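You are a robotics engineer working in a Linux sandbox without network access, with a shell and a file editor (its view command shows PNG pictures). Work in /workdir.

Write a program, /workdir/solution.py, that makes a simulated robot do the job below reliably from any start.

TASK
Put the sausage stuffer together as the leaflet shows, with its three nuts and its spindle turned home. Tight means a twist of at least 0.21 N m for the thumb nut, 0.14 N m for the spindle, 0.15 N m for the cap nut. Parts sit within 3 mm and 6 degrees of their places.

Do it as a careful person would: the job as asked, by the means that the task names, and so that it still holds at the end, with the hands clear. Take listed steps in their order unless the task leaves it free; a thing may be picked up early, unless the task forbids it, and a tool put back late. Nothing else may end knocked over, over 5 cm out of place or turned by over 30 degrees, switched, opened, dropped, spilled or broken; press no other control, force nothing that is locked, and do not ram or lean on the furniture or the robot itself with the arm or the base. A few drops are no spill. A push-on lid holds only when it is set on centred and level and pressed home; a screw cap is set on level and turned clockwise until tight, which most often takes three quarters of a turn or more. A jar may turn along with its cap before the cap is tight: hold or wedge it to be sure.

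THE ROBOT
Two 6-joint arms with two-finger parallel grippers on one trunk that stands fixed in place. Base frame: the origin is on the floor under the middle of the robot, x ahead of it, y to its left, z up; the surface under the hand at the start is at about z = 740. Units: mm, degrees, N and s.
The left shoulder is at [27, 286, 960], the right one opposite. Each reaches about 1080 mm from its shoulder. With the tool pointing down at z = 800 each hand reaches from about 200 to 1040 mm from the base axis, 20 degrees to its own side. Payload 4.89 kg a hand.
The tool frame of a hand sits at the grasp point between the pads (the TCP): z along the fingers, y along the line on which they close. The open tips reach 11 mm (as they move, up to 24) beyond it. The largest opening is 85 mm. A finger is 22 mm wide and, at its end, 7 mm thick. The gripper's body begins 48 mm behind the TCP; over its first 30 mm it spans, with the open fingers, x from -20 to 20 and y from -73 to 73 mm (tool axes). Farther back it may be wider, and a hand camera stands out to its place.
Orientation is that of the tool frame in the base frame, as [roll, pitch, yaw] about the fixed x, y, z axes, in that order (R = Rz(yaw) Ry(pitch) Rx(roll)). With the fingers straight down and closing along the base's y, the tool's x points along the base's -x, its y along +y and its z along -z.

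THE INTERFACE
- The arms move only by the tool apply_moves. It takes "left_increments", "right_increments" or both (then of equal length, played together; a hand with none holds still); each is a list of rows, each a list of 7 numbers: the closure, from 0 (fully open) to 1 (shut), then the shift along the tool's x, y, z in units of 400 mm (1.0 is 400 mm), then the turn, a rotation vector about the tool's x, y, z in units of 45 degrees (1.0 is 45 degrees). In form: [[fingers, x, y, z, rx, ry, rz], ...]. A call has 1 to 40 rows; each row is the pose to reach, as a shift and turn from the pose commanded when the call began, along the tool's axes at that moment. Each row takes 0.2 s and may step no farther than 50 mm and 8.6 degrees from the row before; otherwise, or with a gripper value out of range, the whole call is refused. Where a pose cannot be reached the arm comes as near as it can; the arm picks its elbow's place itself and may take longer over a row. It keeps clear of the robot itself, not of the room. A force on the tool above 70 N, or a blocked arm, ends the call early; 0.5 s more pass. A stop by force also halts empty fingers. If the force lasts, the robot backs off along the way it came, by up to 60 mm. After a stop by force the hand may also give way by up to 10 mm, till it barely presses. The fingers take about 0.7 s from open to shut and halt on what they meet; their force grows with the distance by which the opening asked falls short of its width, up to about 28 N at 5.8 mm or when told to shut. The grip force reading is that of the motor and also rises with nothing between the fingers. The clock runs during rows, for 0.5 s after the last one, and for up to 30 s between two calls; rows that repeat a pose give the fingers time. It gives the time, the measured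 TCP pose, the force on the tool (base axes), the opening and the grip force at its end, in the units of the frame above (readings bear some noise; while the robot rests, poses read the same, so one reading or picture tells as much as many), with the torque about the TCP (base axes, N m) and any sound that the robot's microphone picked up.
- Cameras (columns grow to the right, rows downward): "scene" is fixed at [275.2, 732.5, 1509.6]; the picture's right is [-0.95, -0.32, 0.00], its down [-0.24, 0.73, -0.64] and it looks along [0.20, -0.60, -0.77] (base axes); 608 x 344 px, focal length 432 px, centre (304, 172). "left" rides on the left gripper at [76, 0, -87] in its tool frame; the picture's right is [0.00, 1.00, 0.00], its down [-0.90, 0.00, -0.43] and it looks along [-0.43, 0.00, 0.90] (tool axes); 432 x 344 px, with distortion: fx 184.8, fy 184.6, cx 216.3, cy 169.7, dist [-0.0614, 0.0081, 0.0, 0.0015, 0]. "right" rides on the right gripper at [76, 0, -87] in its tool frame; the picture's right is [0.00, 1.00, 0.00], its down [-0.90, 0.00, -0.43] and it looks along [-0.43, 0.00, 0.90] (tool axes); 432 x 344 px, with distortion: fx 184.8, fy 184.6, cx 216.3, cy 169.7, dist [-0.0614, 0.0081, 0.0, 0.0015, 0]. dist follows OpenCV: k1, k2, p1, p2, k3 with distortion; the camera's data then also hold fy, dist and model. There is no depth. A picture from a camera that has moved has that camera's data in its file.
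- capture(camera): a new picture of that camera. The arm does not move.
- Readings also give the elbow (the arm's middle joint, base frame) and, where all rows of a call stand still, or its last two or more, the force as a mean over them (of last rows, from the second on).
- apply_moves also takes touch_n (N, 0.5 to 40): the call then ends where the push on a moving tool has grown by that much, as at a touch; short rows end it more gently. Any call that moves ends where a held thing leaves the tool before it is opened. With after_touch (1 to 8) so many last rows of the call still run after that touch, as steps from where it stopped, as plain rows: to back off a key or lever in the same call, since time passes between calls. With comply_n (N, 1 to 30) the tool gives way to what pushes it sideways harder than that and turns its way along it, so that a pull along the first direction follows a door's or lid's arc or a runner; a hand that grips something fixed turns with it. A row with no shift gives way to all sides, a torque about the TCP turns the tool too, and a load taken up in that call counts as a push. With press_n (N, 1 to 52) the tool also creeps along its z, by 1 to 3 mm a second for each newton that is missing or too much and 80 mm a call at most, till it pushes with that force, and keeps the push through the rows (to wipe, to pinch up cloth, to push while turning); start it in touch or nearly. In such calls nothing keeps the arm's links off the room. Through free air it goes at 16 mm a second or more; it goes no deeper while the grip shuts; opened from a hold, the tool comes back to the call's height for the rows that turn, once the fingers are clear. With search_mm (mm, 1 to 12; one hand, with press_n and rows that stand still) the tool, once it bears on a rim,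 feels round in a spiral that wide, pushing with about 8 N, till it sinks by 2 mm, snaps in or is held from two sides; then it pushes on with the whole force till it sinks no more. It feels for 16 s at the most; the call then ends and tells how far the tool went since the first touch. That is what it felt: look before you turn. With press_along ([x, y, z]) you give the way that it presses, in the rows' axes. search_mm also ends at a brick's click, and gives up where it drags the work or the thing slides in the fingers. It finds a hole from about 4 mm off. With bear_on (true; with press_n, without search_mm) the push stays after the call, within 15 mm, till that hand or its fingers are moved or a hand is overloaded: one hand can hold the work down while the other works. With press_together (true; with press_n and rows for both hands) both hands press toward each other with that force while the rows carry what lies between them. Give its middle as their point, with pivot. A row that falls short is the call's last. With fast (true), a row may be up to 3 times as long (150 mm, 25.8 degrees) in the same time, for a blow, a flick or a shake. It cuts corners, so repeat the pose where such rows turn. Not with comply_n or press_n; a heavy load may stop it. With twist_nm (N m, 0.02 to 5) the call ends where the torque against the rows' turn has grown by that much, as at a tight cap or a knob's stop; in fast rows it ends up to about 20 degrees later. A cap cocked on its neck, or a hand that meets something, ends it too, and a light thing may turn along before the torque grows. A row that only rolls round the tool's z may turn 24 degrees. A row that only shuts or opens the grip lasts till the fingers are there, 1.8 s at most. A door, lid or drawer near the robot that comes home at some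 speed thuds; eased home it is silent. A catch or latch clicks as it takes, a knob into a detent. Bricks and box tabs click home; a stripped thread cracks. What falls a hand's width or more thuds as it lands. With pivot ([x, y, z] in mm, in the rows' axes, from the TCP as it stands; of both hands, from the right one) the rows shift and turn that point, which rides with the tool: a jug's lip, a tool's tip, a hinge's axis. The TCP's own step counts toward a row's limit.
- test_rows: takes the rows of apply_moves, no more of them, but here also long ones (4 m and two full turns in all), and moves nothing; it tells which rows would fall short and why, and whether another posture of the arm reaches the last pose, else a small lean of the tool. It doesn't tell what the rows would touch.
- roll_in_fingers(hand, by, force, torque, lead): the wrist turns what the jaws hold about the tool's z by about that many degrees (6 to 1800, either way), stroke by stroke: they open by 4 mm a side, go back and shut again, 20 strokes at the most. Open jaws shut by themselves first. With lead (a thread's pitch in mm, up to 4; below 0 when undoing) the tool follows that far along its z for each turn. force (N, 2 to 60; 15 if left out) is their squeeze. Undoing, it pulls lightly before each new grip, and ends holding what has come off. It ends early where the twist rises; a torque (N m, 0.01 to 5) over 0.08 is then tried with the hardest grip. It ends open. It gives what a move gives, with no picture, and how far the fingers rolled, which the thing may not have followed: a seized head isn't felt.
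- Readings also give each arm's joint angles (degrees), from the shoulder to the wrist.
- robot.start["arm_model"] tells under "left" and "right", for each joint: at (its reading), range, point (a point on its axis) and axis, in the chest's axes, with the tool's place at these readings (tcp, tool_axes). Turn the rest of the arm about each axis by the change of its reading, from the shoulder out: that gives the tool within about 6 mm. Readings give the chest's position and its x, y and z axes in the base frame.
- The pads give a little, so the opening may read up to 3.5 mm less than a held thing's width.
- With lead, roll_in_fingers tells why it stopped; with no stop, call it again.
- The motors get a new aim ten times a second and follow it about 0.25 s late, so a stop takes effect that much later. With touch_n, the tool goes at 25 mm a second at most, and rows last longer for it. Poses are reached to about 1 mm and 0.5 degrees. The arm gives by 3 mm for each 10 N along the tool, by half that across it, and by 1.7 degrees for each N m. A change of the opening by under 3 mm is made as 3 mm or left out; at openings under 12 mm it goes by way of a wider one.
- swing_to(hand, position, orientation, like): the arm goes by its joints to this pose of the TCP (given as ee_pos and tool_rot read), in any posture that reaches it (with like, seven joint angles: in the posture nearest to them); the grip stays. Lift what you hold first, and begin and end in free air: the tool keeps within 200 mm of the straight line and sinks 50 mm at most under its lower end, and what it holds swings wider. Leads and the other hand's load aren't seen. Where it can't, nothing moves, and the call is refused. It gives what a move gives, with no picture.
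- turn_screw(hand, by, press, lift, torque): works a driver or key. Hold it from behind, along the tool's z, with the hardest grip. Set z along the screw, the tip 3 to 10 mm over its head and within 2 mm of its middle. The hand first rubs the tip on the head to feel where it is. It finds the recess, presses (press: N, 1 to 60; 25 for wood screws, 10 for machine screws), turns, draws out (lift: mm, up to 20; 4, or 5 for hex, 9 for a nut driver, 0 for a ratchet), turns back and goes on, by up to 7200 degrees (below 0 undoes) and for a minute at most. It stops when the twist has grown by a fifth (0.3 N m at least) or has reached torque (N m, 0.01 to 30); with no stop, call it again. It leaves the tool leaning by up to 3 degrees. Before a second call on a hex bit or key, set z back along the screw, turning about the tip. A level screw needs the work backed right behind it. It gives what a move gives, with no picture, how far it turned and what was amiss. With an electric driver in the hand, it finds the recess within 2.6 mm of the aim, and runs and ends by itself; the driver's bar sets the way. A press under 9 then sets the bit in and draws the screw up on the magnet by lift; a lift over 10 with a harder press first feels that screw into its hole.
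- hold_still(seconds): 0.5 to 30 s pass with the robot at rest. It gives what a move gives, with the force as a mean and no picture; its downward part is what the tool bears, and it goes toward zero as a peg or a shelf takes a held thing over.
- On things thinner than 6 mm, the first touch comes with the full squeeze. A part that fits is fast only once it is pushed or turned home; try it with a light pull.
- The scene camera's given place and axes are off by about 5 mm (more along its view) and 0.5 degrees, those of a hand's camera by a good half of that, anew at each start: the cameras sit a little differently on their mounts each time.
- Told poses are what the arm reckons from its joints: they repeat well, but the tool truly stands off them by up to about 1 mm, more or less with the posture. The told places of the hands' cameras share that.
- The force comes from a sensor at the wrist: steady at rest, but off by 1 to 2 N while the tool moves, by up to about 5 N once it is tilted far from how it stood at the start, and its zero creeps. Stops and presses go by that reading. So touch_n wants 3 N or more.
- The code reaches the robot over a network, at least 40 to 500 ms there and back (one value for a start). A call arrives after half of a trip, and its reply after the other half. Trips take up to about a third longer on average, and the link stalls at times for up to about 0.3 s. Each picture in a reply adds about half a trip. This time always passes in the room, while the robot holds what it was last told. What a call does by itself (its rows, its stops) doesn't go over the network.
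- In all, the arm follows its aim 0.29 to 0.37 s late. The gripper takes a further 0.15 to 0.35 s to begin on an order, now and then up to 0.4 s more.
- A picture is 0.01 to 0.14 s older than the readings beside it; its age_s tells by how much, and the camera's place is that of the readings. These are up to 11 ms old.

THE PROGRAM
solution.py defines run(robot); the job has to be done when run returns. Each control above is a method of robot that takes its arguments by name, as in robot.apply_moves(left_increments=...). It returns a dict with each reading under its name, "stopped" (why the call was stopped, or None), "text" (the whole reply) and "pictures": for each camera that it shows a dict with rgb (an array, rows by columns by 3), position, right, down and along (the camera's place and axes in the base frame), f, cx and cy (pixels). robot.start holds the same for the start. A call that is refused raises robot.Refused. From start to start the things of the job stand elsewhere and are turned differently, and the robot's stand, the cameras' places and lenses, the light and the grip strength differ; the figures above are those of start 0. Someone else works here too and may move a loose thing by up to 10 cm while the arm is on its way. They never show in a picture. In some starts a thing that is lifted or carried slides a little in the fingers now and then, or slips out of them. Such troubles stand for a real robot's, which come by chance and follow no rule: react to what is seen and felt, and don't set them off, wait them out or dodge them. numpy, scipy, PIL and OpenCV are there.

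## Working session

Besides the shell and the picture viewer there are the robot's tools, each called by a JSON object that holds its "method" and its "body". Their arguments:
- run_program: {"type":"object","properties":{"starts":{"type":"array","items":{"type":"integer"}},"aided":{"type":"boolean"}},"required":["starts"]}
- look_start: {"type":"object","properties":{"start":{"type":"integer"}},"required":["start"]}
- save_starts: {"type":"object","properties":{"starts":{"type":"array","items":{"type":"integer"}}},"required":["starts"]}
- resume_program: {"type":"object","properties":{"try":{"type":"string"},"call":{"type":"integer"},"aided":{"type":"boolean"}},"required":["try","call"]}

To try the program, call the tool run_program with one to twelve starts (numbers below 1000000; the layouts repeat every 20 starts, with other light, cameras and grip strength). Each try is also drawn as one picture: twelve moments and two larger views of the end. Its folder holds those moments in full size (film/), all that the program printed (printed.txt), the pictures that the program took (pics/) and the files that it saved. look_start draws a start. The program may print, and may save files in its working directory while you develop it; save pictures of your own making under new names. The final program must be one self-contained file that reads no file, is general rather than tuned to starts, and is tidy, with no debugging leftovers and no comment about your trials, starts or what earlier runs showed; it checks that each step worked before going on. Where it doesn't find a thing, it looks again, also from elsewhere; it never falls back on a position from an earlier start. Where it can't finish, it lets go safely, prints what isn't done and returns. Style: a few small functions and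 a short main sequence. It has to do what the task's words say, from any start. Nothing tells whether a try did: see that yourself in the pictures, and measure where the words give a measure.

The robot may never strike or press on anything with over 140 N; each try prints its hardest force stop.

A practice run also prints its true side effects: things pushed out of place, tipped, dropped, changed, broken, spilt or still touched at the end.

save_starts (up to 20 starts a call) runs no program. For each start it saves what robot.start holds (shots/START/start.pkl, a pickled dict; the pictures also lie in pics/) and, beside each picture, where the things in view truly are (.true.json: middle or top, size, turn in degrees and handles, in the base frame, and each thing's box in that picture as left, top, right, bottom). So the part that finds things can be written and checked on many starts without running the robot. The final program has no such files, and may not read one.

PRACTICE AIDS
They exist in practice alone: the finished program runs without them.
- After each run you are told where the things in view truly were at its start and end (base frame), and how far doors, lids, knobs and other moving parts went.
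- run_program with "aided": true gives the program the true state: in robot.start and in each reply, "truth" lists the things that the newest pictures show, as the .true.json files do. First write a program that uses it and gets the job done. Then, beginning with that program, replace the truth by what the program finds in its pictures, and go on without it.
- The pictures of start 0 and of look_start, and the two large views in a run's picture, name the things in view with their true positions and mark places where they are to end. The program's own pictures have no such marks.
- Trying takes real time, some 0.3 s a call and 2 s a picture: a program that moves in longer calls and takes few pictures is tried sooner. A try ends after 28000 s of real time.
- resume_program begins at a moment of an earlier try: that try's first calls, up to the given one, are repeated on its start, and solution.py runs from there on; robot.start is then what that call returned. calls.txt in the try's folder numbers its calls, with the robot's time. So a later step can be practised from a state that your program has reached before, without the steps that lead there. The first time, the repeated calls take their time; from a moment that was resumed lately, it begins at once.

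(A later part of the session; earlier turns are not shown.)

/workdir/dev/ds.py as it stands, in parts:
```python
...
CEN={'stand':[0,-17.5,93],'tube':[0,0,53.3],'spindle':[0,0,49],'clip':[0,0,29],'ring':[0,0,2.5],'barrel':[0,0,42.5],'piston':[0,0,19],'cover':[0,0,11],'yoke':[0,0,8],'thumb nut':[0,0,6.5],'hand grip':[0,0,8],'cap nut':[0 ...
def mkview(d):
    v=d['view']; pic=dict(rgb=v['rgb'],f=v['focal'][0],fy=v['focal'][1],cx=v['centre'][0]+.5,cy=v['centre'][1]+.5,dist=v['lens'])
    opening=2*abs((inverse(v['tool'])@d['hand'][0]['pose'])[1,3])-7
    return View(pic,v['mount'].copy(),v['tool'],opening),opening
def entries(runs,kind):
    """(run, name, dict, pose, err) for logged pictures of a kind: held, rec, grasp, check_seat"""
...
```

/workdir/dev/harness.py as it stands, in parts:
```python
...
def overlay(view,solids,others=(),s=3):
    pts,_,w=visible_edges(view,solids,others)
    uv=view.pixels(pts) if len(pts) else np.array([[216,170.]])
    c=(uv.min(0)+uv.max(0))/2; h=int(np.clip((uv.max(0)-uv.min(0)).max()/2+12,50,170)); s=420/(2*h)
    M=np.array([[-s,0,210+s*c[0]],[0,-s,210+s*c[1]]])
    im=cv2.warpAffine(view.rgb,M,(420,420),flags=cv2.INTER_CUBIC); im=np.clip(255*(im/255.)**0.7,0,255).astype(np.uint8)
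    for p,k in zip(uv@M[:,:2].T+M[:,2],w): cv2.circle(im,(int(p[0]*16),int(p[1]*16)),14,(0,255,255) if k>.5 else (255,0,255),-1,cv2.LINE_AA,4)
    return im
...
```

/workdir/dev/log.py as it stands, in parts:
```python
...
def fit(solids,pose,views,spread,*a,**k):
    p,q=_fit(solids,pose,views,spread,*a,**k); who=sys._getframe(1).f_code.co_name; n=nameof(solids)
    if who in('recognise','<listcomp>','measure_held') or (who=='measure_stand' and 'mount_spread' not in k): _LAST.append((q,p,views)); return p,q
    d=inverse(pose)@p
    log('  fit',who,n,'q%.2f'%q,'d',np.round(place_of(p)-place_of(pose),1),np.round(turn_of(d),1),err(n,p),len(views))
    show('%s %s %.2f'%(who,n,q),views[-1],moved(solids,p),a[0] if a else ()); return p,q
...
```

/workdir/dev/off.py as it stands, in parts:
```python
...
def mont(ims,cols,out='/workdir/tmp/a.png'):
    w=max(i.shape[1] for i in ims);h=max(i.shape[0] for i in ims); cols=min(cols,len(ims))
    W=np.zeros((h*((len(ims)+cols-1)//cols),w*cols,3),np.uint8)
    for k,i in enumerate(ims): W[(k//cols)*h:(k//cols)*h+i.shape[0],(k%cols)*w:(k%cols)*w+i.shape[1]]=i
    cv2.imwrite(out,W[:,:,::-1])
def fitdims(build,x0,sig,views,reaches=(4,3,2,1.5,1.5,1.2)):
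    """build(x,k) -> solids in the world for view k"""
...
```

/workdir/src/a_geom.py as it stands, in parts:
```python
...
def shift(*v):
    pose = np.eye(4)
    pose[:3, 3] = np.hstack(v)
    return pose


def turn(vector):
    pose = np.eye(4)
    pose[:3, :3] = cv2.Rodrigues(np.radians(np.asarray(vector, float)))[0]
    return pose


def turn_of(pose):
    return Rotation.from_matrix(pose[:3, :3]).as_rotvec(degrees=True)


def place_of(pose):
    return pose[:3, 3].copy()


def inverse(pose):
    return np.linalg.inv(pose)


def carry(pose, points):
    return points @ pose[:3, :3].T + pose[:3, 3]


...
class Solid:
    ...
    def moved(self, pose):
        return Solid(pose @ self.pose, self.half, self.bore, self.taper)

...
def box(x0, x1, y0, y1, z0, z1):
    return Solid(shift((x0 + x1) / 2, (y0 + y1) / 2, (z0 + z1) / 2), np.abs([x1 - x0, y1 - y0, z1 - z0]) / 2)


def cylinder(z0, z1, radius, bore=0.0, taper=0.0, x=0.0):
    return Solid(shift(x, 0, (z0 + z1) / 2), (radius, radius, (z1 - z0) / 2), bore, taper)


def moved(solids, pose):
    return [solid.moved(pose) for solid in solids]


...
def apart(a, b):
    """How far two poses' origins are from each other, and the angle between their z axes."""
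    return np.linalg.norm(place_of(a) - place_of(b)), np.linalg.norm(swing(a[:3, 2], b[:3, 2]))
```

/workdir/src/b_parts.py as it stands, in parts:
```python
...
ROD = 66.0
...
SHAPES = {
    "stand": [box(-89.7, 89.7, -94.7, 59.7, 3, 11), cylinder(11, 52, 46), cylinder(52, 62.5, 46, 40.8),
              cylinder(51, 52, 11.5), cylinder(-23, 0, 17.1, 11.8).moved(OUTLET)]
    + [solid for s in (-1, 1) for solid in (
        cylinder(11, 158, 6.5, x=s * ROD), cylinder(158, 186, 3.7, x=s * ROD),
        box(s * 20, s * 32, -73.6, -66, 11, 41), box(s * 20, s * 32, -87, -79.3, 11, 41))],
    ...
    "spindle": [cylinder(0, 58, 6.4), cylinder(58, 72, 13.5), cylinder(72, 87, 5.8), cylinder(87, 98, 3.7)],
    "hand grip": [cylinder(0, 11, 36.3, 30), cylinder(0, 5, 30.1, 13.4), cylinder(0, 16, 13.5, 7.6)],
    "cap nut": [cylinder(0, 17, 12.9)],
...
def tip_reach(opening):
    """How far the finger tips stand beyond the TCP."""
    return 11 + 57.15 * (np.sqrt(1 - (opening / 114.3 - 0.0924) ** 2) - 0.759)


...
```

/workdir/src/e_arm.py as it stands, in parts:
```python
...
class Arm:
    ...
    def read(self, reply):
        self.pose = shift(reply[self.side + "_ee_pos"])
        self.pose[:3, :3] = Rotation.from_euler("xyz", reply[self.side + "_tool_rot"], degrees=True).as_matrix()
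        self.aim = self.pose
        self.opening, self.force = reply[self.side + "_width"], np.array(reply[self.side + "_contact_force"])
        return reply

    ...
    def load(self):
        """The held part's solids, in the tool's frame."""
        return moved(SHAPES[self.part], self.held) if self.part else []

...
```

View /workdir/tmp/a.png

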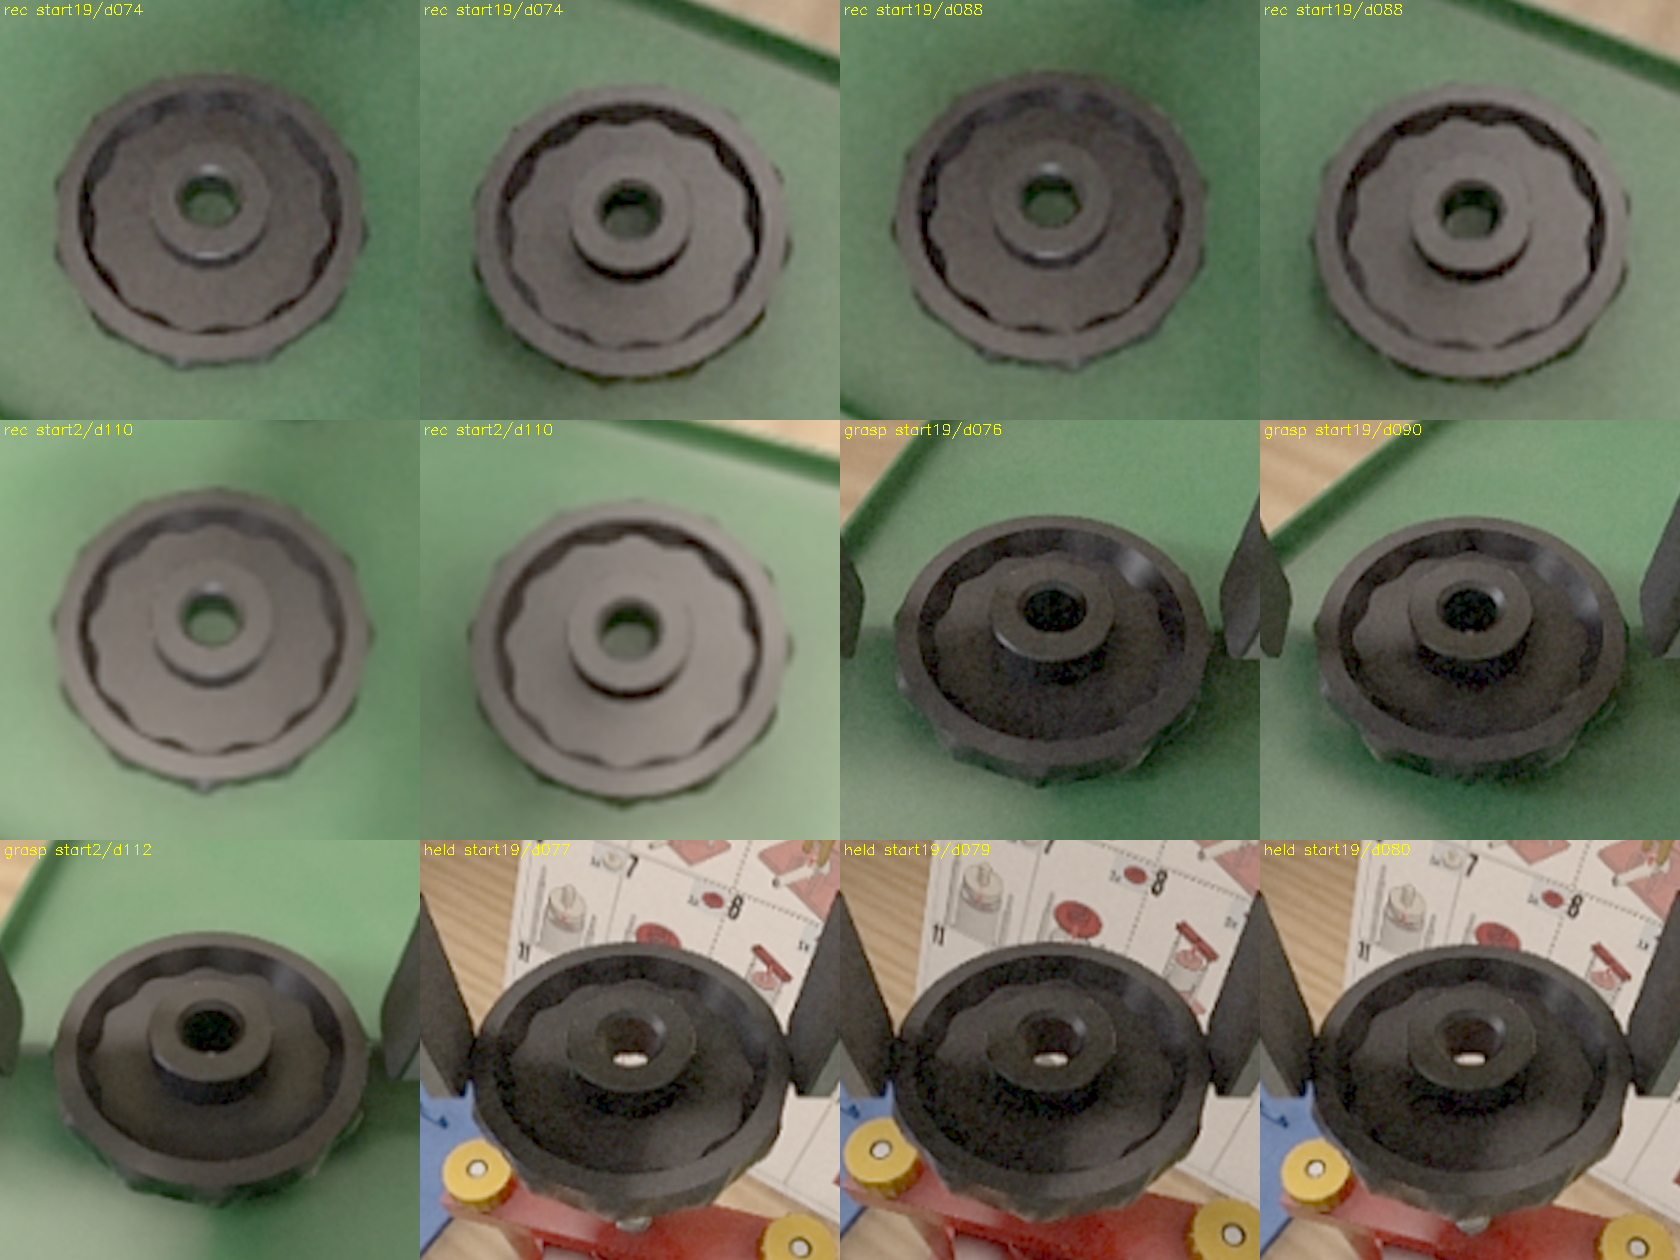

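```bash
cd /workdir && cat > tmp/f_hg.py <<'E'
exec(open('/workdir/dev/ds.py').read())
V=[];P=[]
for kind in ('rec','grasp'):
  for f,name,dd,pose,err,tilt in entries(['019'],kind):
    if name!='hand grip': continue
    for d in dd:
        v,_=mkview(d); c=carry(pose,np.array([0,0,8.]))-err
        V.append(v); P.append(shift(c[0],c[1],744)); print(f,c)
grp=[0,0,1,1,2,2,0,1,2]
def shape(x): return [cylinder(0,x[0],x[1],x[2]),cylinder(0,x[3],x[2]+.1,x[4]),cylinder(0,x[5],x[4]+.05,x[6])]
def build(x,k): g=grp[k]; return moved(shape(x),shift(x[7+2*g],x[8+2*g],0)@P[k])
for x0 in ([14,36,30,8,13.4,16,7],[13,36,30,6,13.4,18,7]):
    x,r=fitdims(build,x0+[0]*6,[3,2,2,3,2,3,2]+[.5]*6,V); print(x,r)
mont([overlay(v,build(x,k)) for k,v in enumerate(V)][1:],4)
E
python3 tmp/f_hg.py
```

```text
019_start19/d074 [574.99 -83.02 751.99]
019_start19/d074 [574.99 -83.02 751.99]
019_start19/d088 [575.   -80.98 752.02]
019_start19/d088 [575.   -80.98 752.02]
019_start2/d110 [ 416.95 -142.99  751.96]
019_start2/d110 [ 416.95 -142.99  751.96]
019_start19/d076 [575.01 -83.03 751.97]
019_start19/d090 [575.01 -80.96 752.  ]
019_start2/d112 [ 417.01 -143.01  752.03]
[11.07 35.85 30.69 10.98 13.06 16.67  7.62 -1.14 -0.02 -0.77 -0.51  0.49  0.09] 0.2295835892460273
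[11.07 35.85 30.68 10.99 13.06 16.68  7.63 -1.14 -0.02 -0.77 -0.51  0.48  0.09] 0.22994442196805961
```

View /workdir/tmp/a.png

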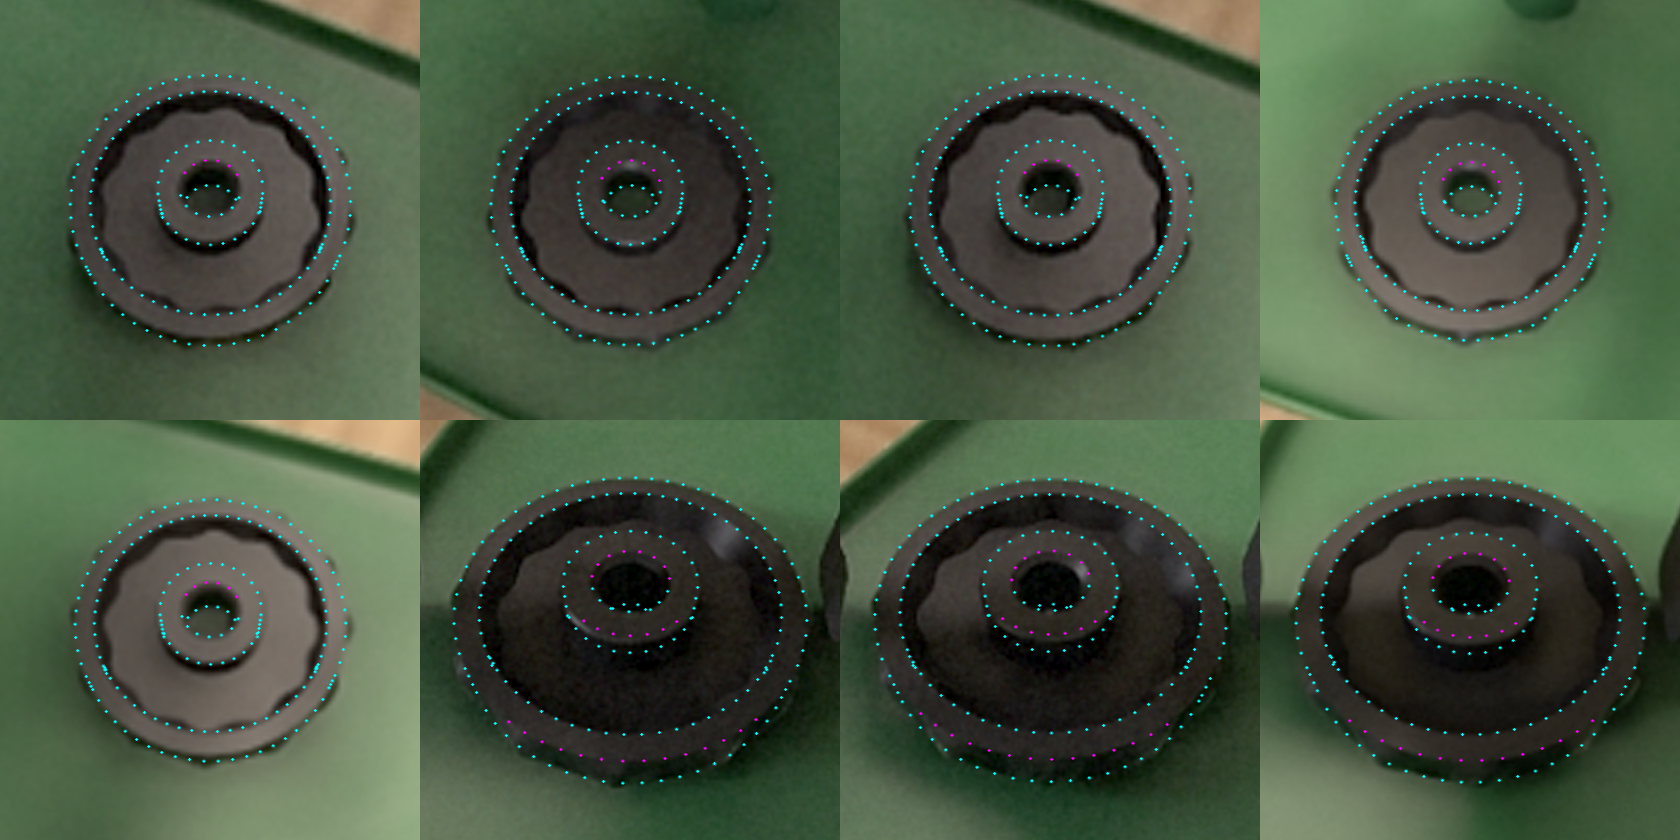

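```bash
cd /workdir && cat > tmp/f_hg2.py <<'E'
exec(open('/workdir/dev/ds.py').read())
E={k:[e for e in entries(['019'],k) if e[1]=='hand grip'] for k in ('rec','grasp','held','check_seat')}
M={'old':SHAPES['hand grip'],
 'a':[cylinder(0,11,35.9,30.7),cylinder(0,16,13,7.6)],
 'b':[cylinder(0,11,35.9,30.7),cylinder(0,5,27.5,12.9),cylinder(0,16,13,7.6)],
 'c':[cylinder(0,11,35.9,30.7),cylinder(5,16,13,7.6),cylinder(0,5,35.9,7.6)],
 'd':[cylinder(0,12,35.9,30.7),cylinder(6,16,13,7.6),cylinder(0,6,35.9,7.6)],
 'e':[cylinder(0,13,35.7,30.5),cylinder(8,16,13,7.6),cylinder(0,8,35.7,7.6)],
 'f':[cylinder(0,13,35.7,30.5),cylinder(0,16,13,7.6)],
 'g':[cylinder(0,12,36,30.5,taper=-.5),cylinder(0,16,13,7.6)],
}
for m,S in M.items():
    print(m)
    for k,es in E.items():
        R=[]
        for f,name,dd,pose,err,tilt in es:
            views=[mkview(d)[0] for d in dd]; c=carry(pose,np.array([0,0,8.]))-err
            t0=shift(c-[0,0,8]); tool=views[0].tool
            sp={'rec':[6,6,4,1e-3,1e-3,1e-3],'grasp':[2,2,.5,.3,.3,2],'held':[3,.3,3,.3,5,.3],'check_seat':[1.5,1.5,3,4,4,1]}[k]
            p,q=fit(S,t0,views,sp,axes=tool if k in('held','grasp') else np.eye(4))
            R.append([*((carry(p,np.array([0,0,8.]))-c)@(tool[:3,:3] if k!='rec' else np.eye(3))),apart(p,t0)[1],q])
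        R=np.array(R); print('   %-10s'%k,R.mean(0),R.std(0))
E
python3 tmp/f_hg2.py
```

```text
old
   rec        [ 0.07  0.18 -1.66  0.    0.56] [0.87 0.32 0.63 0.   0.02]
   grasp      [1.06 0.2  0.03 0.08 0.47] [0.57 0.21 0.17 0.04 0.03]
   held       [ 1.75  0.15 -0.59  0.98  0.5 ] [0.39 0.23 0.93 0.62 0.02]
   check_seat [ 1.37 -0.1  -0.94  1.67  0.59] [1.19 0.44 0.17 0.7  0.02]
a
   rec        [-0.54 -0.22 -0.46  0.    0.64] [0.77 0.26 0.34 0.   0.01]
   grasp      [0.36 0.11 0.01 0.09 0.58] [0.55 0.12 0.17 0.03 0.03]
   held       [0.27 0.19 0.49 0.66 0.58] [0.28 0.28 0.57 0.26 0.02]
   check_seat [ 0.58  0.13 -0.18  0.39  0.65] [0.7  0.1  0.36 0.17 0.01]
b
   rec        [-0.56 -0.11 -0.25  0.    0.62] [0.75 0.3  0.46 0.   0.01]
   grasp      [0.37 0.09 0.   0.08 0.57] [0.56 0.13 0.16 0.03 0.03]
   held       [0.33 0.19 0.41 0.67 0.57] [0.29 0.29 0.57 0.31 0.02]
   check_seat [ 0.81  0.16 -0.62  0.46  0.62] [0.76 0.11 0.23 0.05 0.01]
c
   rec        [-0.63 -0.07 -0.4   0.    0.61] [0.74 0.23 0.34 0.   0.01]
   grasp      [0.35 0.11 0.03 0.08 0.63] [0.56 0.12 0.16 0.03 0.04]
   held       [0.26 0.19 0.49 0.67 0.63] [0.31 0.29 0.56 0.29 0.02]
   check_seat [ 1.1   0.03 -0.3   5.13  0.56] [0.28 0.28 0.35 4.86 0.08]
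d
   rec        [-0.56 -0.22 -1.41  0.    0.64] [0.76 0.23 0.3  0.   0.02]
   grasp      [0.37 0.12 0.92 0.13 0.59] [0.61 0.15 0.16 0.08 0.04]
   held       [0.19 0.19 1.58 0.77 0.58] [0.37 0.27 0.49 0.34 0.02]
   check_seat [0.64 0.39 2.09 4.58 0.61] [0.6  0.04 0.86 4.27 0.05]
e
   rec        [-0.96  0.74  0.49  0.    0.61] [0.72 0.23 0.37 0.   0.02]
   grasp      [0.98 0.11 1.24 0.17 0.55] [0.57 0.15 0.17 0.08 0.03]
   held       [0.68 0.18 1.81 0.86 0.55] [0.39 0.27 0.83 0.72 0.04]
   check_seat [0.83 0.19 1.29 0.64 0.64] [0.66 0.13 0.4  0.08 0.  ]
f
   rec        [-0.62 -0.04 -1.47  0.    0.61] [0.75 0.19 0.33 0.   0.02]
   grasp      [1.06 0.09 1.16 0.2  0.51] [0.59 0.13 0.15 0.08 0.03]
   held       [0.6  0.16 0.13 3.03 0.48] [0.21 0.27 0.54 1.25 0.01]
   check_seat [0.74 0.12 1.42 0.83 0.6 ] [0.66 0.12 0.43 0.16 0.01]
g
   rec        [-0.59 -0.19 -0.61  0.    0.63] [0.79 0.28 0.32 0.   0.01]
   grasp      [1.03 0.09 0.13 0.11 0.51] [0.56 0.13 0.18 0.05 0.02]
   held       [0.66 0.19 0.49 1.38 0.48] [0.31 0.25 0.51 0.92 0.03]
   check_seat [0.8  0.12 0.18 1.   0.6 ] [0.76 0.06 0.27 0.38 0.  ]
```

```bash
cd /workdir && python3 - <<'E'
import re
p='src/b_parts.py'; s=open(p).read()
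s=s.replace('"hand grip": [cylinder(0, 11, 36.3, 30), cylinder(0, 5, 30.1, 13.4), cylinder(0, 16, 13.5, 7.6)],','"hand grip": [cylinder(0, 11, 35.9, 30.7), cylinder(0, 5, 27.5, 12.9), cylinder(0, 16, 13, 7.6)],')
open(p,'w').write(s)
E
cat > tmp/t_held.py <<'E'
exec(open('/workdir/dev/ds.py').read())
import collections,multiprocessing as mp
cv2.setNumThreads(1)
E=[]
for f,name,dd,pose,err,tilt in entries(['017','019'],'held'):
    if np.abs(err).max()>4 or (tilt>1 and name not in('tube','spindle')) or (name=='spindle' and np.abs(err).max()>2.5): continue
    E.append((f,name,dd[0],shift(-err)@pose))
cnt=collections.Counter(); EE=[]
for e in E:
    cnt[e[1]]+=1
    if cnt[e[1]]<=8 or cnt[e[1]]%3==0: EE.append(e)
print(cnt,len(EE))
def variant(k,rgb):
    r=np.sqrt(rgb.astype(np.float32)/255); lum=r.mean(2,keepdims=True)
    return cv2.GaussianBlur((r if k==0 else 0.6*lum+2*(r-lum)).astype(np.float32),(0,0),0.6)
SL=[(0,0,0),(4,0,0),(-7,0,0),(7,2,3),(0,7,0),(-3,4,-5),(0,0,10)]
ST=[(0,0,0),(6,0,0),(-6,0,0),(0,6,0),(0,0,10),(0,0,-10),(5,5,0),(-5,5,0)]
def one(e):
    f,name,d,true=e; out={}
    for k in (0,1):
        v,op=mkview(d); v.smooth=variant(k,v.rgb); tool=v.tool; pads=tool@shift(Z*(tip_reach(op)-6))
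        for sl in SL:
            believed=pads@inverse(shift(sl[0],0,sl[1])@turn(Y*sl[2]))@inverse(pads)@true
            R=[]
            for st in ST:
                start=pads@shift(st[0],0,st[1])@turn(Y*st[2])@inverse(pads)@believed
                p,q=fit(SHAPES[name],start,[v],[3,.3,3,.3,3,.3],axes=tool)
                dd=(place_of(p)-place_of(true))@true[:3,:3]
                R.append([q,np.hypot(*dd[:2]),dd[2],apart(p,true)[1],*apart(p,believed)])
            out[k,sl]=np.array(R)
    return name+(' side' if abs((inverse(tool)@true)[2,2])<.5 else ''),f,out
with mp.Pool(2) as P: R=P.map(one,EE)
pickle.dump((SL,ST,R),open('tmp/held.pkl','wb'))
E
time python3 tmp/t_held.py
cat > tmp/t_held2.py <<'E'
import pickle,numpy as np,collections
SL,ST,R=pickle.load(open('/workdir/tmp/held.pkl','rb'))
def ev(k,use,hand,verbose=False):
    T=collections.defaultdict(list)
    for name,f,out in R:
        for sl in SL:
            r=out[k,sl][use]; sc=r[:,0]-hand[0]*(np.arange(len(r))>0)-hand[1]*r[:,4]-hand[2]*r[:,5]; b=r[sc.argmax()]
            T[name].append([sl==(0,0,0),b[1],abs(b[2]),b[3],b[0]])
    A=np.vstack(list(T.values())); bad=(A[:,1]>2.5)|(A[:,2]>3)|(A[:,3]>5)
    print(k,use,hand,'bad still %.3f slid %.3f'%(bad[A[:,0]>0].mean(),bad[A[:,0]==0].mean()))
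    if verbose:
      for n,A in T.items():
        A=np.array(A); bad=(A[:,1]>2.5)|(A[:,2]>3)|(A[:,3]>5)
        print('   %-13s n%3d bad still %.2f slid %.2f  med lat %.1f ax %.1f tilt %.1f  max %.1f %.1f %.1f qmin %.2f'%(n,len(A),bad[A[:,0]>0].mean(),bad[A[:,0]==0].mean(),*np.median(A[:,1:4],0),*A[:,1:4].max(0),A[:,4].min()))
for k in (0,1):
  for use in ([0],[0,1,2,3],[0,1,2,3,4,5],list(range(8))):
    for hand in ((0,0,0),(.03,0,0),(0,.005,.005),(0,.01,.01),(0,0.003,.01)):
        if len(use)>1 or hand==(0,0,0): ev(k,use,hand)
ev(0,[0,1,2,3,4,5],(0,.005,.005),True); ev(1,[0,1,2,3,4,5],(0,.005,.005),True)
E
python3 tmp/t_held2.py
```

```text
Counter({'tube': 22, 'clip': 19, 'hand grip': 10, 'ring': 7, 'barrel': 6, 'thumb nut': 6, 'spindle': 5, 'piston': 4, 'cover': 4, 'yoke': 4, 'cap nut': 4}) 74
0 [0] (0, 0, 0) bad still 0.095 slid 0.660
0 [0, 1, 2, 3] (0, 0, 0) bad still 0.189 slid 0.259
0 [0, 1, 2, 3] (0.03, 0, 0) bad still 0.122 slid 0.266
0 [0, 1, 2, 3] (0, 0.005, 0.005) bad still 0.162 slid 0.268
0 [0, 1, 2, 3] (0, 0.01, 0.01) bad still 0.122 slid 0.297
0 [0, 1, 2, 3] (0, 0.003, 0.01) bad still 0.162 slid 0.264
0 [0, 1, 2, 3, 4, 5] (0, 0, 0) bad still 0.203 slid 0.234
0 [0, 1, 2, 3, 4, 5] (0.03, 0, 0) bad still 0.135 slid 0.243
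0 [0, 1, 2, 3, 4, 5] (0, 0.005, 0.005) bad still 0.176 slid 0.234
0 [0, 1, 2, 3, 4, 5] (0, 0.01, 0.01) bad still 0.122 slid 0.277
0 [0, 1, 2, 3, 4, 5] (0, 0.003, 0.01) bad still 0.162 slid 0.239
0 [0, 1, 2, 3, 4, 5, 6, 7] (0, 0, 0) bad still 0.216 slid 0.221
0 [0, 1, 2, 3, 4, 5, 6, 7] (0.03, 0, 0) bad still 0.135 slid 0.223
0 [0, 1, 2, 3, 4, 5, 6, 7] (0, 0.005, 0.005) bad still 0.176 slid 0.218
0 [0, 1, 2, 3, 4, 5, 6, 7] (0, 0.01, 0.01) bad still 0.149 slid 0.257
0 [0, 1, 2, 3, 4, 5, 6, 7] (0, 0.003, 0.01) bad still 0.176 slid 0.230
1 [0] (0, 0, 0) bad still 0.135 slid 0.664
1 [0, 1, 2, 3] (0, 0, 0) bad still 0.189 slid 0.306
1 [0, 1, 2, 3] (0.03, 0, 0) bad still 0.162 slid 0.297
1 [0, 1, 2, 3] (0, 0.005, 0.005) bad still 0.176 slid 0.311
1 [0, 1, 2, 3] (0, 0.01, 0.01) bad still 0.135 slid 0.320
1 [0, 1, 2, 3] (0, 0.003, 0.01) bad still 0.176 slid 0.304
1 [0, 1, 2, 3, 4, 5] (0, 0, 0) bad still 0.230 slid 0.268
1 [0, 1, 2, 3, 4, 5] (0.03, 0, 0) bad still 0.162 slid 0.279
1 [0, 1, 2, 3, 4, 5] (0, 0.005, 0.005) bad still 0.176 slid 0.286
1 [0, 1, 2, 3, 4, 5] (0, 0.01, 0.01) bad still 0.135 slid 0.309
1 [0, 1, 2, 3, 4, 5] (0, 0.003, 0.01) bad still 0.176 slid 0.284
1 [0, 1, 2, 3, 4, 5, 6, 7] (0, 0, 0) bad still 0.257 slid 0.243
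1 [0, 1, 2, 3, 4, 5, 6, 7] (0.03, 0, 0) bad still 0.189 slid 0.259
1 [0, 1, 2, 3, 4, 5, 6, 7] (0, 0.005, 0.005) bad still 0.203 slid 0.261
1 [0, 1, 2, 3, 4, 5, 6, 7] (0, 0.01, 0.01) bad still 0.149 slid 0.286
1 [0, 1, 2, 3, 4, 5, 6, 7] (0, 0.003, 0.01) bad still 0.203 slid 0.273
0 [0, 1, 2, 3, 4, 5] (0, 0.005, 0.005) bad still 0.176 slid 0.234
   tube side     n 91 bad still 0.00 slid 0.18  med lat 1.7 ax 0.8 tilt 0.8  max 7.0 2.6 6.4 qmin 0.46
   clip          n 84 bad still 0.50 slid 0.65  med lat 2.0 ax 1.4 tilt 1.7  max 17.7 10.0 16.2 qmin 0.61
   ring          n 49 bad still 0.14 slid 0.07  med lat 0.3 ax 1.3 tilt 1.1  max 1.3 1.9 6.5 qmin 0.55
   barrel        n 42 bad still 0.00 slid 0.03  med lat 0.7 ax 1.2 tilt 0.4  max 2.7 2.7 1.7 qmin 0.54
   piston        n 28 bad still 0.00 slid 0.04  med lat 0.5 ax 0.9 tilt 0.6  max 3.7 3.3 1.2 qmin 0.58
   cover         n 28 bad still 0.00 slid 0.04  med lat 0.4 ax 0.6 tilt 0.3  max 1.7 2.0 8.0 qmin 0.42
   yoke          n 28 bad still 0.00 slid 0.12  med lat 0.5 ax 1.1 tilt 0.2  max 4.6 4.2 2.0 qmin 0.56
   thumb nut     n 42 bad still 0.17 slid 0.06  med lat 0.5 ax 2.1 tilt 1.4  max 3.4 4.3 4.3 qmin 0.74
   spindle       n 28 bad still 0.75 slid 0.58  med lat 2.4 ax 2.9 tilt 1.2  max 13.3 4.1 8.3 qmin 0.48
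   hand grip     n 63 bad still 0.00 slid 0.09  med lat 0.5 ax 0.7 tilt 0.7  max 3.9 3.7 7.8 qmin 0.37
   cap nut       n 28 bad still 0.50 slid 0.46  med lat 1.4 ax 2.8 tilt 2.3  max 3.2 4.3 19.6 qmin 0.70
   spindle side  n  7 bad still 0.00 slid 0.33  med lat 1.7 ax 0.6 tilt 1.5  max 4.9 7.6 6.9 qmin 0.65
1 [0, 1, 2, 3, 4, 5] (0, 0.005, 0.005) bad still 0.176 slid 0.286
   tube side     n 91 bad still 0.00 slid 0.21  med lat 1.6 ax 0.7 tilt 0.9  max 6.6 2.3 5.9 qmin 0.43
   clip          n 84 bad still 0.67 slid 0.82  med lat 3.7 ax 2.3 tilt 2.5  max 14.9 11.7 10.5 qmin 0.51
   ring          n 49 bad still 0.14 slid 0.12  med lat 0.4 ax 1.3 tilt 0.9  max 1.3 2.1 5.9 qmin 0.50
   barrel        n 42 bad still 0.00 slid 0.06  med lat 0.8 ax 1.3 tilt 0.4  max 3.9 3.1 2.6 qmin 0.52
   piston        n 28 bad still 0.00 slid 0.08  med lat 0.5 ax 0.9 tilt 1.0  max 7.3 3.7 4.9 qmin 0.53
   cover         n 28 bad still 0.00 slid 0.04  med lat 0.5 ax 0.8 tilt 0.3  max 2.2 2.2 8.0 qmin 0.40
   yoke          n 28 bad still 0.00 slid 0.04  med lat 0.7 ax 1.1 tilt 0.3  max 2.9 2.0 1.0 qmin 0.65
   thumb nut     n 42 bad still 0.17 slid 0.19  med lat 0.7 ax 2.3 tilt 2.0  max 4.4 5.6 8.2 qmin 0.71
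   spindle       n 28 bad still 0.50 slid 0.67  med lat 2.3 ax 2.9 tilt 1.1  max 7.9 4.1 5.5 qmin 0.49
   hand grip     n 63 bad still 0.00 slid 0.11  med lat 0.6 ax 0.7 tilt 0.7  max 4.1 6.9 4.9 qmin 0.34
   cap nut       n 28 bad still 0.25 slid 0.38  med lat 0.8 ax 2.6 tilt 1.0  max 4.7 4.3 10.5 qmin 0.69
   spindle side  n  7 bad still 0.00 slid 0.50  med lat 2.0 ax 0.7 tilt 1.6  max 6.1 6.6 2.5 qmin 0.55
real	1m34.741s
user	3m4.520s
sys	0m0.212s
```

```bash
cd /workdir && cat > tmp/t_bias.py <<'E'
exec(open('/workdir/dev/ds.py').read())
import collections
names=sys.argv[1].split(',')
ims=[]
for kind in ('held','grasp'):
  seen=collections.Counter()
  for f,name,dd,pose,err,tilt in entries(['017','019'],kind):
    if name not in names: continue
    if np.abs(err).max()>4 or (tilt>1 and name not in('tube','spindle')): continue
    seen[name]+=1
    if seen[name]>6: continue
    true=shift(-err)@pose; v,op=mkview(dd[0]); tool=v.tool
    p,q=fit(SHAPES[name],true,[v],[3,.3,3,.3,3,.3],axes=tool)
    c=np.array(CEN[name],float)
    print(kind,name,f,'q%.2f'%q,(carry(p,c)-carry(true,c))@tool[:3,:3],turn_of(inverse(tool)@p@inverse(true)@tool).round(1),'tilt',tilt,'op %.1f'%op)
    if seen[name] in(1,3) and kind=='held' or (seen[name]==1):
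        im=overlay(v,moved(SHAPES[name],true)); cv2.putText(im,kind+' '+f[4:],(3,14),0,0.5,(255,255,0),1); ims.append((name,im))
mont([i for n,i in sorted(ims,key=lambda e:e[0])],3)
E
python3 tmp/t_bias.py "cap nut,spindle,thumb nut" | sort -s -k2,2
```

```text
held cap nut 019_start19/d098 q0.71 [-1.08  0.34  2.61] [-0.   2.6  0. ] tilt 1 op 26.4
held cap nut 019_start19/d100 q0.80 [-0.96  0.22  3.11] [ 0.   2.2 -0. ] tilt 1 op 26.4
held cap nut 019_start2/d120 q0.77 [-1.98  0.15  2.98] [-0.   1.3  0. ] tilt 0 op 26.5
held cap nut 019_start2/d122 q0.79 [-1.69  0.31  2.64] [ 0.   0.1 -0. ] tilt 0 op 26.5
grasp cap nut 019_start19/d097 q0.79 [0.38 0.09 1.18] [ 0.  -1.4  0. ] tilt 0 op 42.2
grasp cap nut 019_start2/d119 q0.78 [-1.3   0.11  1.01] [-0.   0.9  0. ] tilt 0 op 42.8
held spindle 019_start19/d070 q0.57 [-1.82 -0.21  3.54] [ 0.   2.1 -0. ] tilt 1 op 27.7
held spindle 019_start19/d072 q0.56 [-2.14 -0.02  3.18] [-0.1  1.5  0. ] tilt 1 op 27.7
held spindle 019_start2/d102 q0.69 [ 0.57 -0.31 -0.29] [0.  1.4 0.1] tilt 91 op 13.2
held spindle 019_start2/d105 q0.69 [-2.71 -0.76  3.1 ] [ 0.2  0.7 -0. ] tilt 0 op 27.6
held spindle 019_start2/d107 q0.66 [-2.53 -0.61  2.36] [ 0.3  0.3 -0. ] tilt 0 op 27.6
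grasp spindle 019_start19/d069 q0.63 [ 0.44  0.35 -0.32] [ 0.  -1.7  0. ] tilt 0 op 44.6
grasp spindle 019_start2/d101 q0.56 [ 2.15 -0.13 -1.42] [-0.   1.8 -0.1] tilt 83 op 29.3
grasp spindle 019_start2/d104 q0.62 [-1.74  0.09  1.04] [ 0.2  0.5 -0. ] tilt 46 op 44.0
held thumb nut 019_start19/d056 q0.75 [-0.36  0.07  2.27] [-0.   1.2  0. ] tilt 0 op 29.7
held thumb nut 019_start19/d058 q0.81 [-0.27  0.31  2.1 ] [ 0.   1.2 -0. ] tilt 0 op 29.7
held thumb nut 019_start19/d063 q0.77 [-1.44  0.22  2.82] [ 0.   1.6 -0. ] tilt 0 op 29.7
held thumb nut 019_start19/d065 q0.80 [0.06 0.14 2.09] [-0.   1.9  0. ] tilt 0 op 29.7
held thumb nut 019_start2/d069 q0.77 [-1.66 -0.06  2.27] [-0.   1.4  0. ] tilt 0 op 29.3
held thumb nut 019_start2/d071 q0.82 [-0.62  0.13  1.28] [ 0.   1.8 -0. ] tilt 0 op 29.3
grasp thumb nut 019_start19/d055 q0.80 [-0.76  0.26  2.1 ] [ 0.   0.8 -0. ] tilt 0 op 46.5
grasp thumb nut 019_start19/d062 q0.68 [-0.55  0.41  1.88] [ 0.   0.5 -0. ] tilt 0 op 45.9
grasp thumb nut 019_start2/d068 q0.71 [-1.86  0.16  2.5 ] [ 0.  -0.3  0. ] tilt 0 op 46.3
grasp thumb nut 019_start2/d075 q0.81 [-1.23  0.21  1.04] [ 0.   1.1 -0. ] tilt 0 op 46.3
```

View /workdir/tmp/a.png

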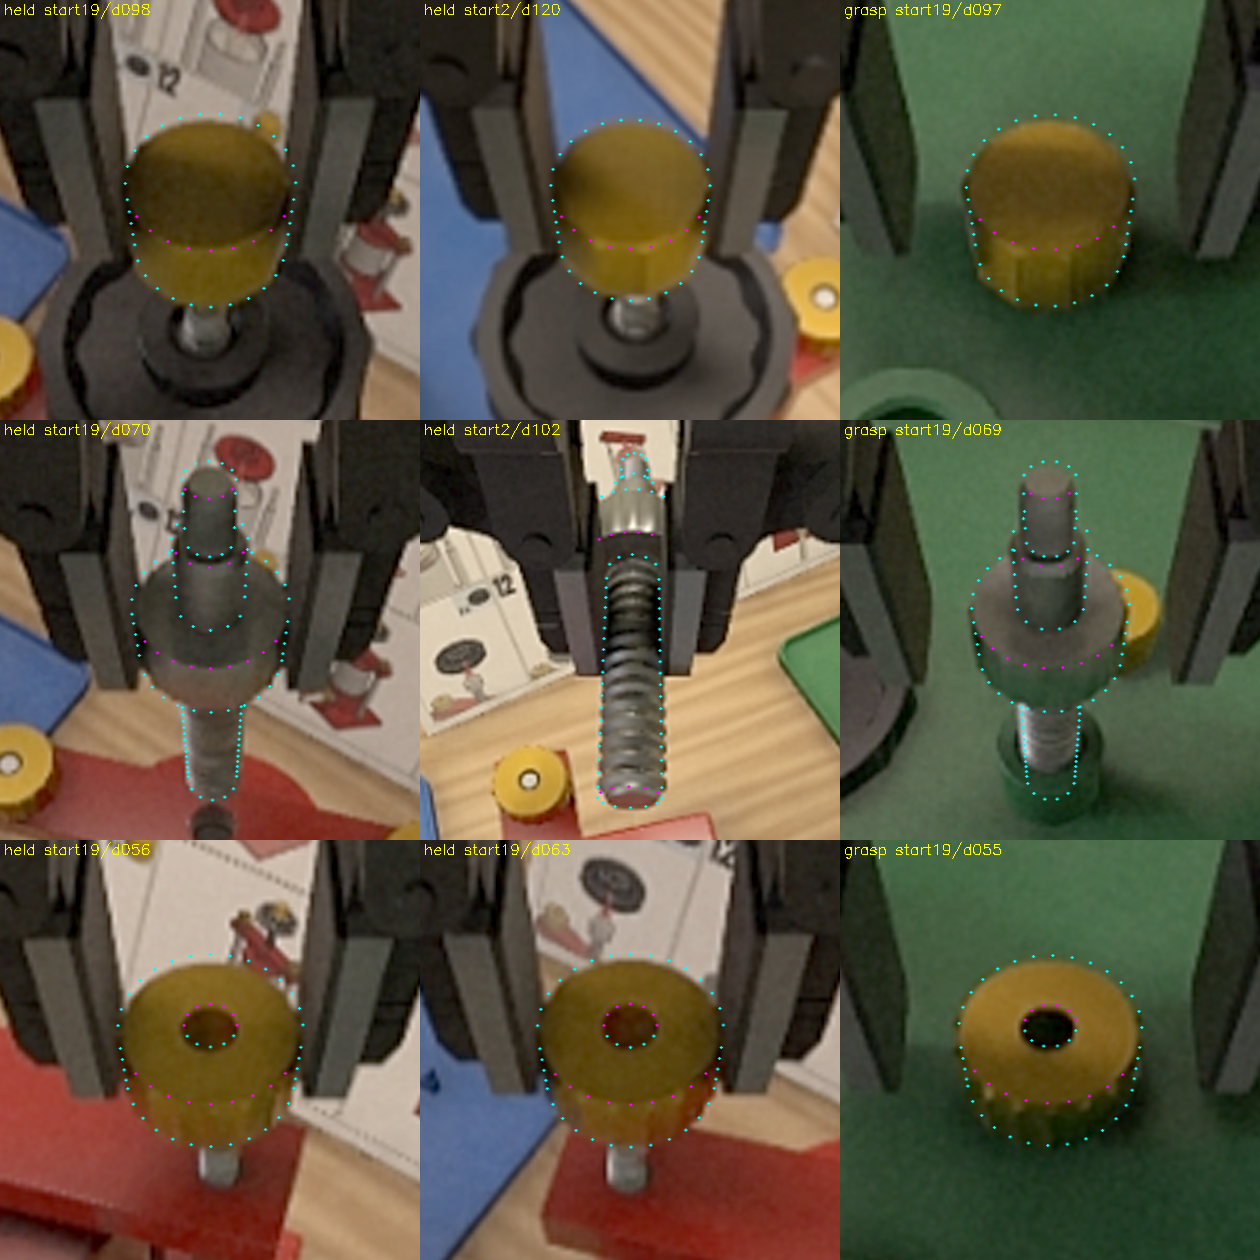

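```bash
cd /workdir && cat > tmp/f_all.py <<'E'
exec(open('/workdir/dev/ds.py').read())
import collections
D=collections.defaultdict(list)
for kind in ('held','grasp','rec'):
  seen=collections.Counter()
  for f,name,dd,pose,err,tilt in entries(['019'],kind):
    if np.abs(err).max()>4 or (tilt>1 and name not in('tube',) and not (name=='spindle' and kind!='rec')): continue
    if kind=='rec' and name in('tube','spindle'): continue
    seen[name]+=1
    if seen[name]>(6 if kind!='rec' else 2): continue
    for d in dd: D[name].append((mkview(d)[0],shift(-err)@pose,kind))
MOD={
 'cap nut':(lambda x:[cylinder(x[0],x[1],x[2],taper=x[3])],[0,17,12.7,-.2]),
 'thumb nut':(lambda x:[cylinder(x[0],x[1],x[2],x[4],taper=x[3])],[0,13,14.2,-.2,4.1]),
 'spindle':(lambda x:[cylinder(0,58,x[0]),cylinder(x[1],x[2],x[3]),cylinder(x[2],x[4],x[5]),cylinder(x[4],x[6],x[7])],[6.4,58,72,13.3,87,5.7,97.5,3.5]),
 'ring':(lambda x:[cylinder(x[0],x[1],x[2],x[3])],[0,5,39.8,29.8]),
 'piston':(lambda x:[cylinder(x[0],x[1],x[2]),cylinder(x[1],x[3],x[4])],[0,14,36.5,38,9.8]),
 'barrel':(lambda x:[cylinder(x[0],x[1],x[2],x[3]),cylinder(1,x[4],x[3]+.1)],[0,85,39.8,37.3,55]),
 'clip':(lambda x:[box(-x[0],x[0],-x[1],x[1],30,x[2]),box(-x[0],-11,-x[1],x[1],x[3],30),box(11,x[0],-x[1],x[1],x[3],30)],[25.5,2.5,58,0]),
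 'tube':(lambda x:[cylinder(x[0],25.7,x[1]),cylinder(25.7,29,x[2]),cylinder(29,x[3],x[4],taper=x[5]),cylinder(106.4,106.5,5.8)],[.5,10.3,16,105.7,8.86,-.75]),
 'yoke':(lambda x:[box(-x[0],x[0],-x[1],x[1],x[2],x[3]),cylinder(x[3]-.1,x[3],7.4)]+[cylinder(x[3]-.1,x[3],4.4,x=s*ROD) for s in(-1,1)],[82,15,0,16]),
}
for name in sys.argv[1].split(','):
    shape,x0=MOD[name]; dd=D[name]; n=len(x0)
    def build(x,k): return moved(shape(x),shift(x[n+3*k:n+3*k+3])@dd[k][1])
    x,r=fitdims(build,x0+[0]*3*len(dd),[1.5]*n+[.6,.6,.35]*len(dd),[d[0] for d in dd],reaches=(3,2,1.5,1.5))
    print(name,len(dd),x[:n],'rms %.2f'%r,'mean off',x[n:].reshape(-1,3).mean(0))
    for S,l in((SHAPES[name],'old'),(shape(x),'new')):
        R=[]
        for v,true,kind in dd:
            if kind=='rec': continue
            p,q=fit(S,true,[v],[3,.3,3,.3,3,.3],axes=v.tool); c=np.array(CEN[name],float)
            R.append([*((carry(p,c)-carry(true,c))@v.tool[:3,:3]),turn_of(inverse(v.tool)@p@inverse(true)@v.tool)[1],q])
        print('    ',l,np.mean(R,0),np.std(R,0))
E
(python3 tmp/f_all.py "cap nut,thumb nut,spindle,ring" > tmp/o1 &  python3 tmp/f_all.py "piston,barrel,clip,tube,yoke" > tmp/o2; wait); cat tmp/o1 tmp/o2
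```

```text
cap nut 10 [ 0.95 16.2  12.92 -0.13] rms 0.26 mean off [-0.43  0.07  0.  ]
     old [-1.1   0.2   2.26  0.95  0.77] [0.75 0.1  0.84 1.36 0.03]
     new [ 0.45  0.24 -0.29  0.62  0.79] [0.79 0.16 0.88 1.04 0.02]
thumb nut 14 [-0.53 12.61 13.93 -0.12  4.08] rms 0.25 mean off [-0.47  0.13 -0.  ]
     old [-0.87  0.19  2.03  1.12  0.77] [0.61 0.12 0.5  0.62 0.04]
     new [ 0.25  0.16 -0.08  0.39  0.78] [0.56 0.13 0.65 0.54 0.05]
spindle 8 [ 6.9  58.72 72.14 12.91 85.95  5.84 97.39  3.77] rms 0.29 mean off [ 0.13 -0.1   0.04]
     old [-0.97 -0.2   1.4   0.82  0.62] [1.67 0.34 1.78 1.11 0.05]
     new [-0.16 -0.14 -0.11 -0.2   0.69] [0.55 0.27 1.03 0.79 0.03]
ring 15 [ 0.91  4.57 39.88 30.17] rms 0.25 mean off [0.22 0.16 0.  ]
     old [-0.06  0.08  0.42 -1.02  0.68] [0.36 0.24 0.71 0.86 0.04]
     new [-0.19  0.14  0.17 -0.26  0.82] [0.38 0.33 0.65 0.25 0.03]
piston 10 [ 0.26 13.37 36.55 35.48 10.86] rms 0.21 mean off [-0.19 -0.15 -0.02]
     old [-0.03  0.05  0.97 -0.59  0.66] [0.3  0.32 0.16 0.32 0.04]
     new [ 0.04 -0.02  0.14 -0.16  0.81] [0.33 0.38 0.25 0.41 0.06]
barrel 10 [-0.25 83.83 40.18 37.01 54.25] rms 0.27 mean off [ 0.14 -0.06 -0.01]
     old [ 0.2  -0.15  0.75  0.07  0.64] [0.44 0.26 0.36 0.26 0.09]
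     new [-0.32 -0.13  0.31 -0.13  0.7 ] [0.38 0.26 0.38 0.3  0.1 ]
clip 16 [25.55  2.48 57.04  2.95] rms 0.26 mean off [ 0.15 -0.03  0.01]
     old [-0.43 -0.04  0.76 -0.34  0.75] [1.   0.23 1.21 0.66 0.1 ]
     new [-0.17 -0.06 -0.12  0.4   0.74] [0.58 0.23 0.73 0.66 0.11]
tube 12 [ -1.13   9.93  15.79 103.9    8.83  -0.66] rms 0.30 mean off [-0.21 -0.29 -0.12]
     old [-0.77 -0.1   1.52 -0.07  0.69] [0.83 0.35 0.83 0.71 0.07]
     new [-0.11 -0.12  0.4   0.15  0.7 ] [0.73 0.34 0.87 0.49 0.07]
yoke 10 [81.67 14.81 -0.02 15.67] rms 0.24 mean off [-0.27 -0.17 -0.  ]
     old [-0.38  0.04  0.74 -0.08  0.81] [0.64 0.41 0.39 0.23 0.04]
     new [-0.12  0.06 -0.1   0.15  0.83] [0.71 0.42 0.41 0.18 0.03]
```

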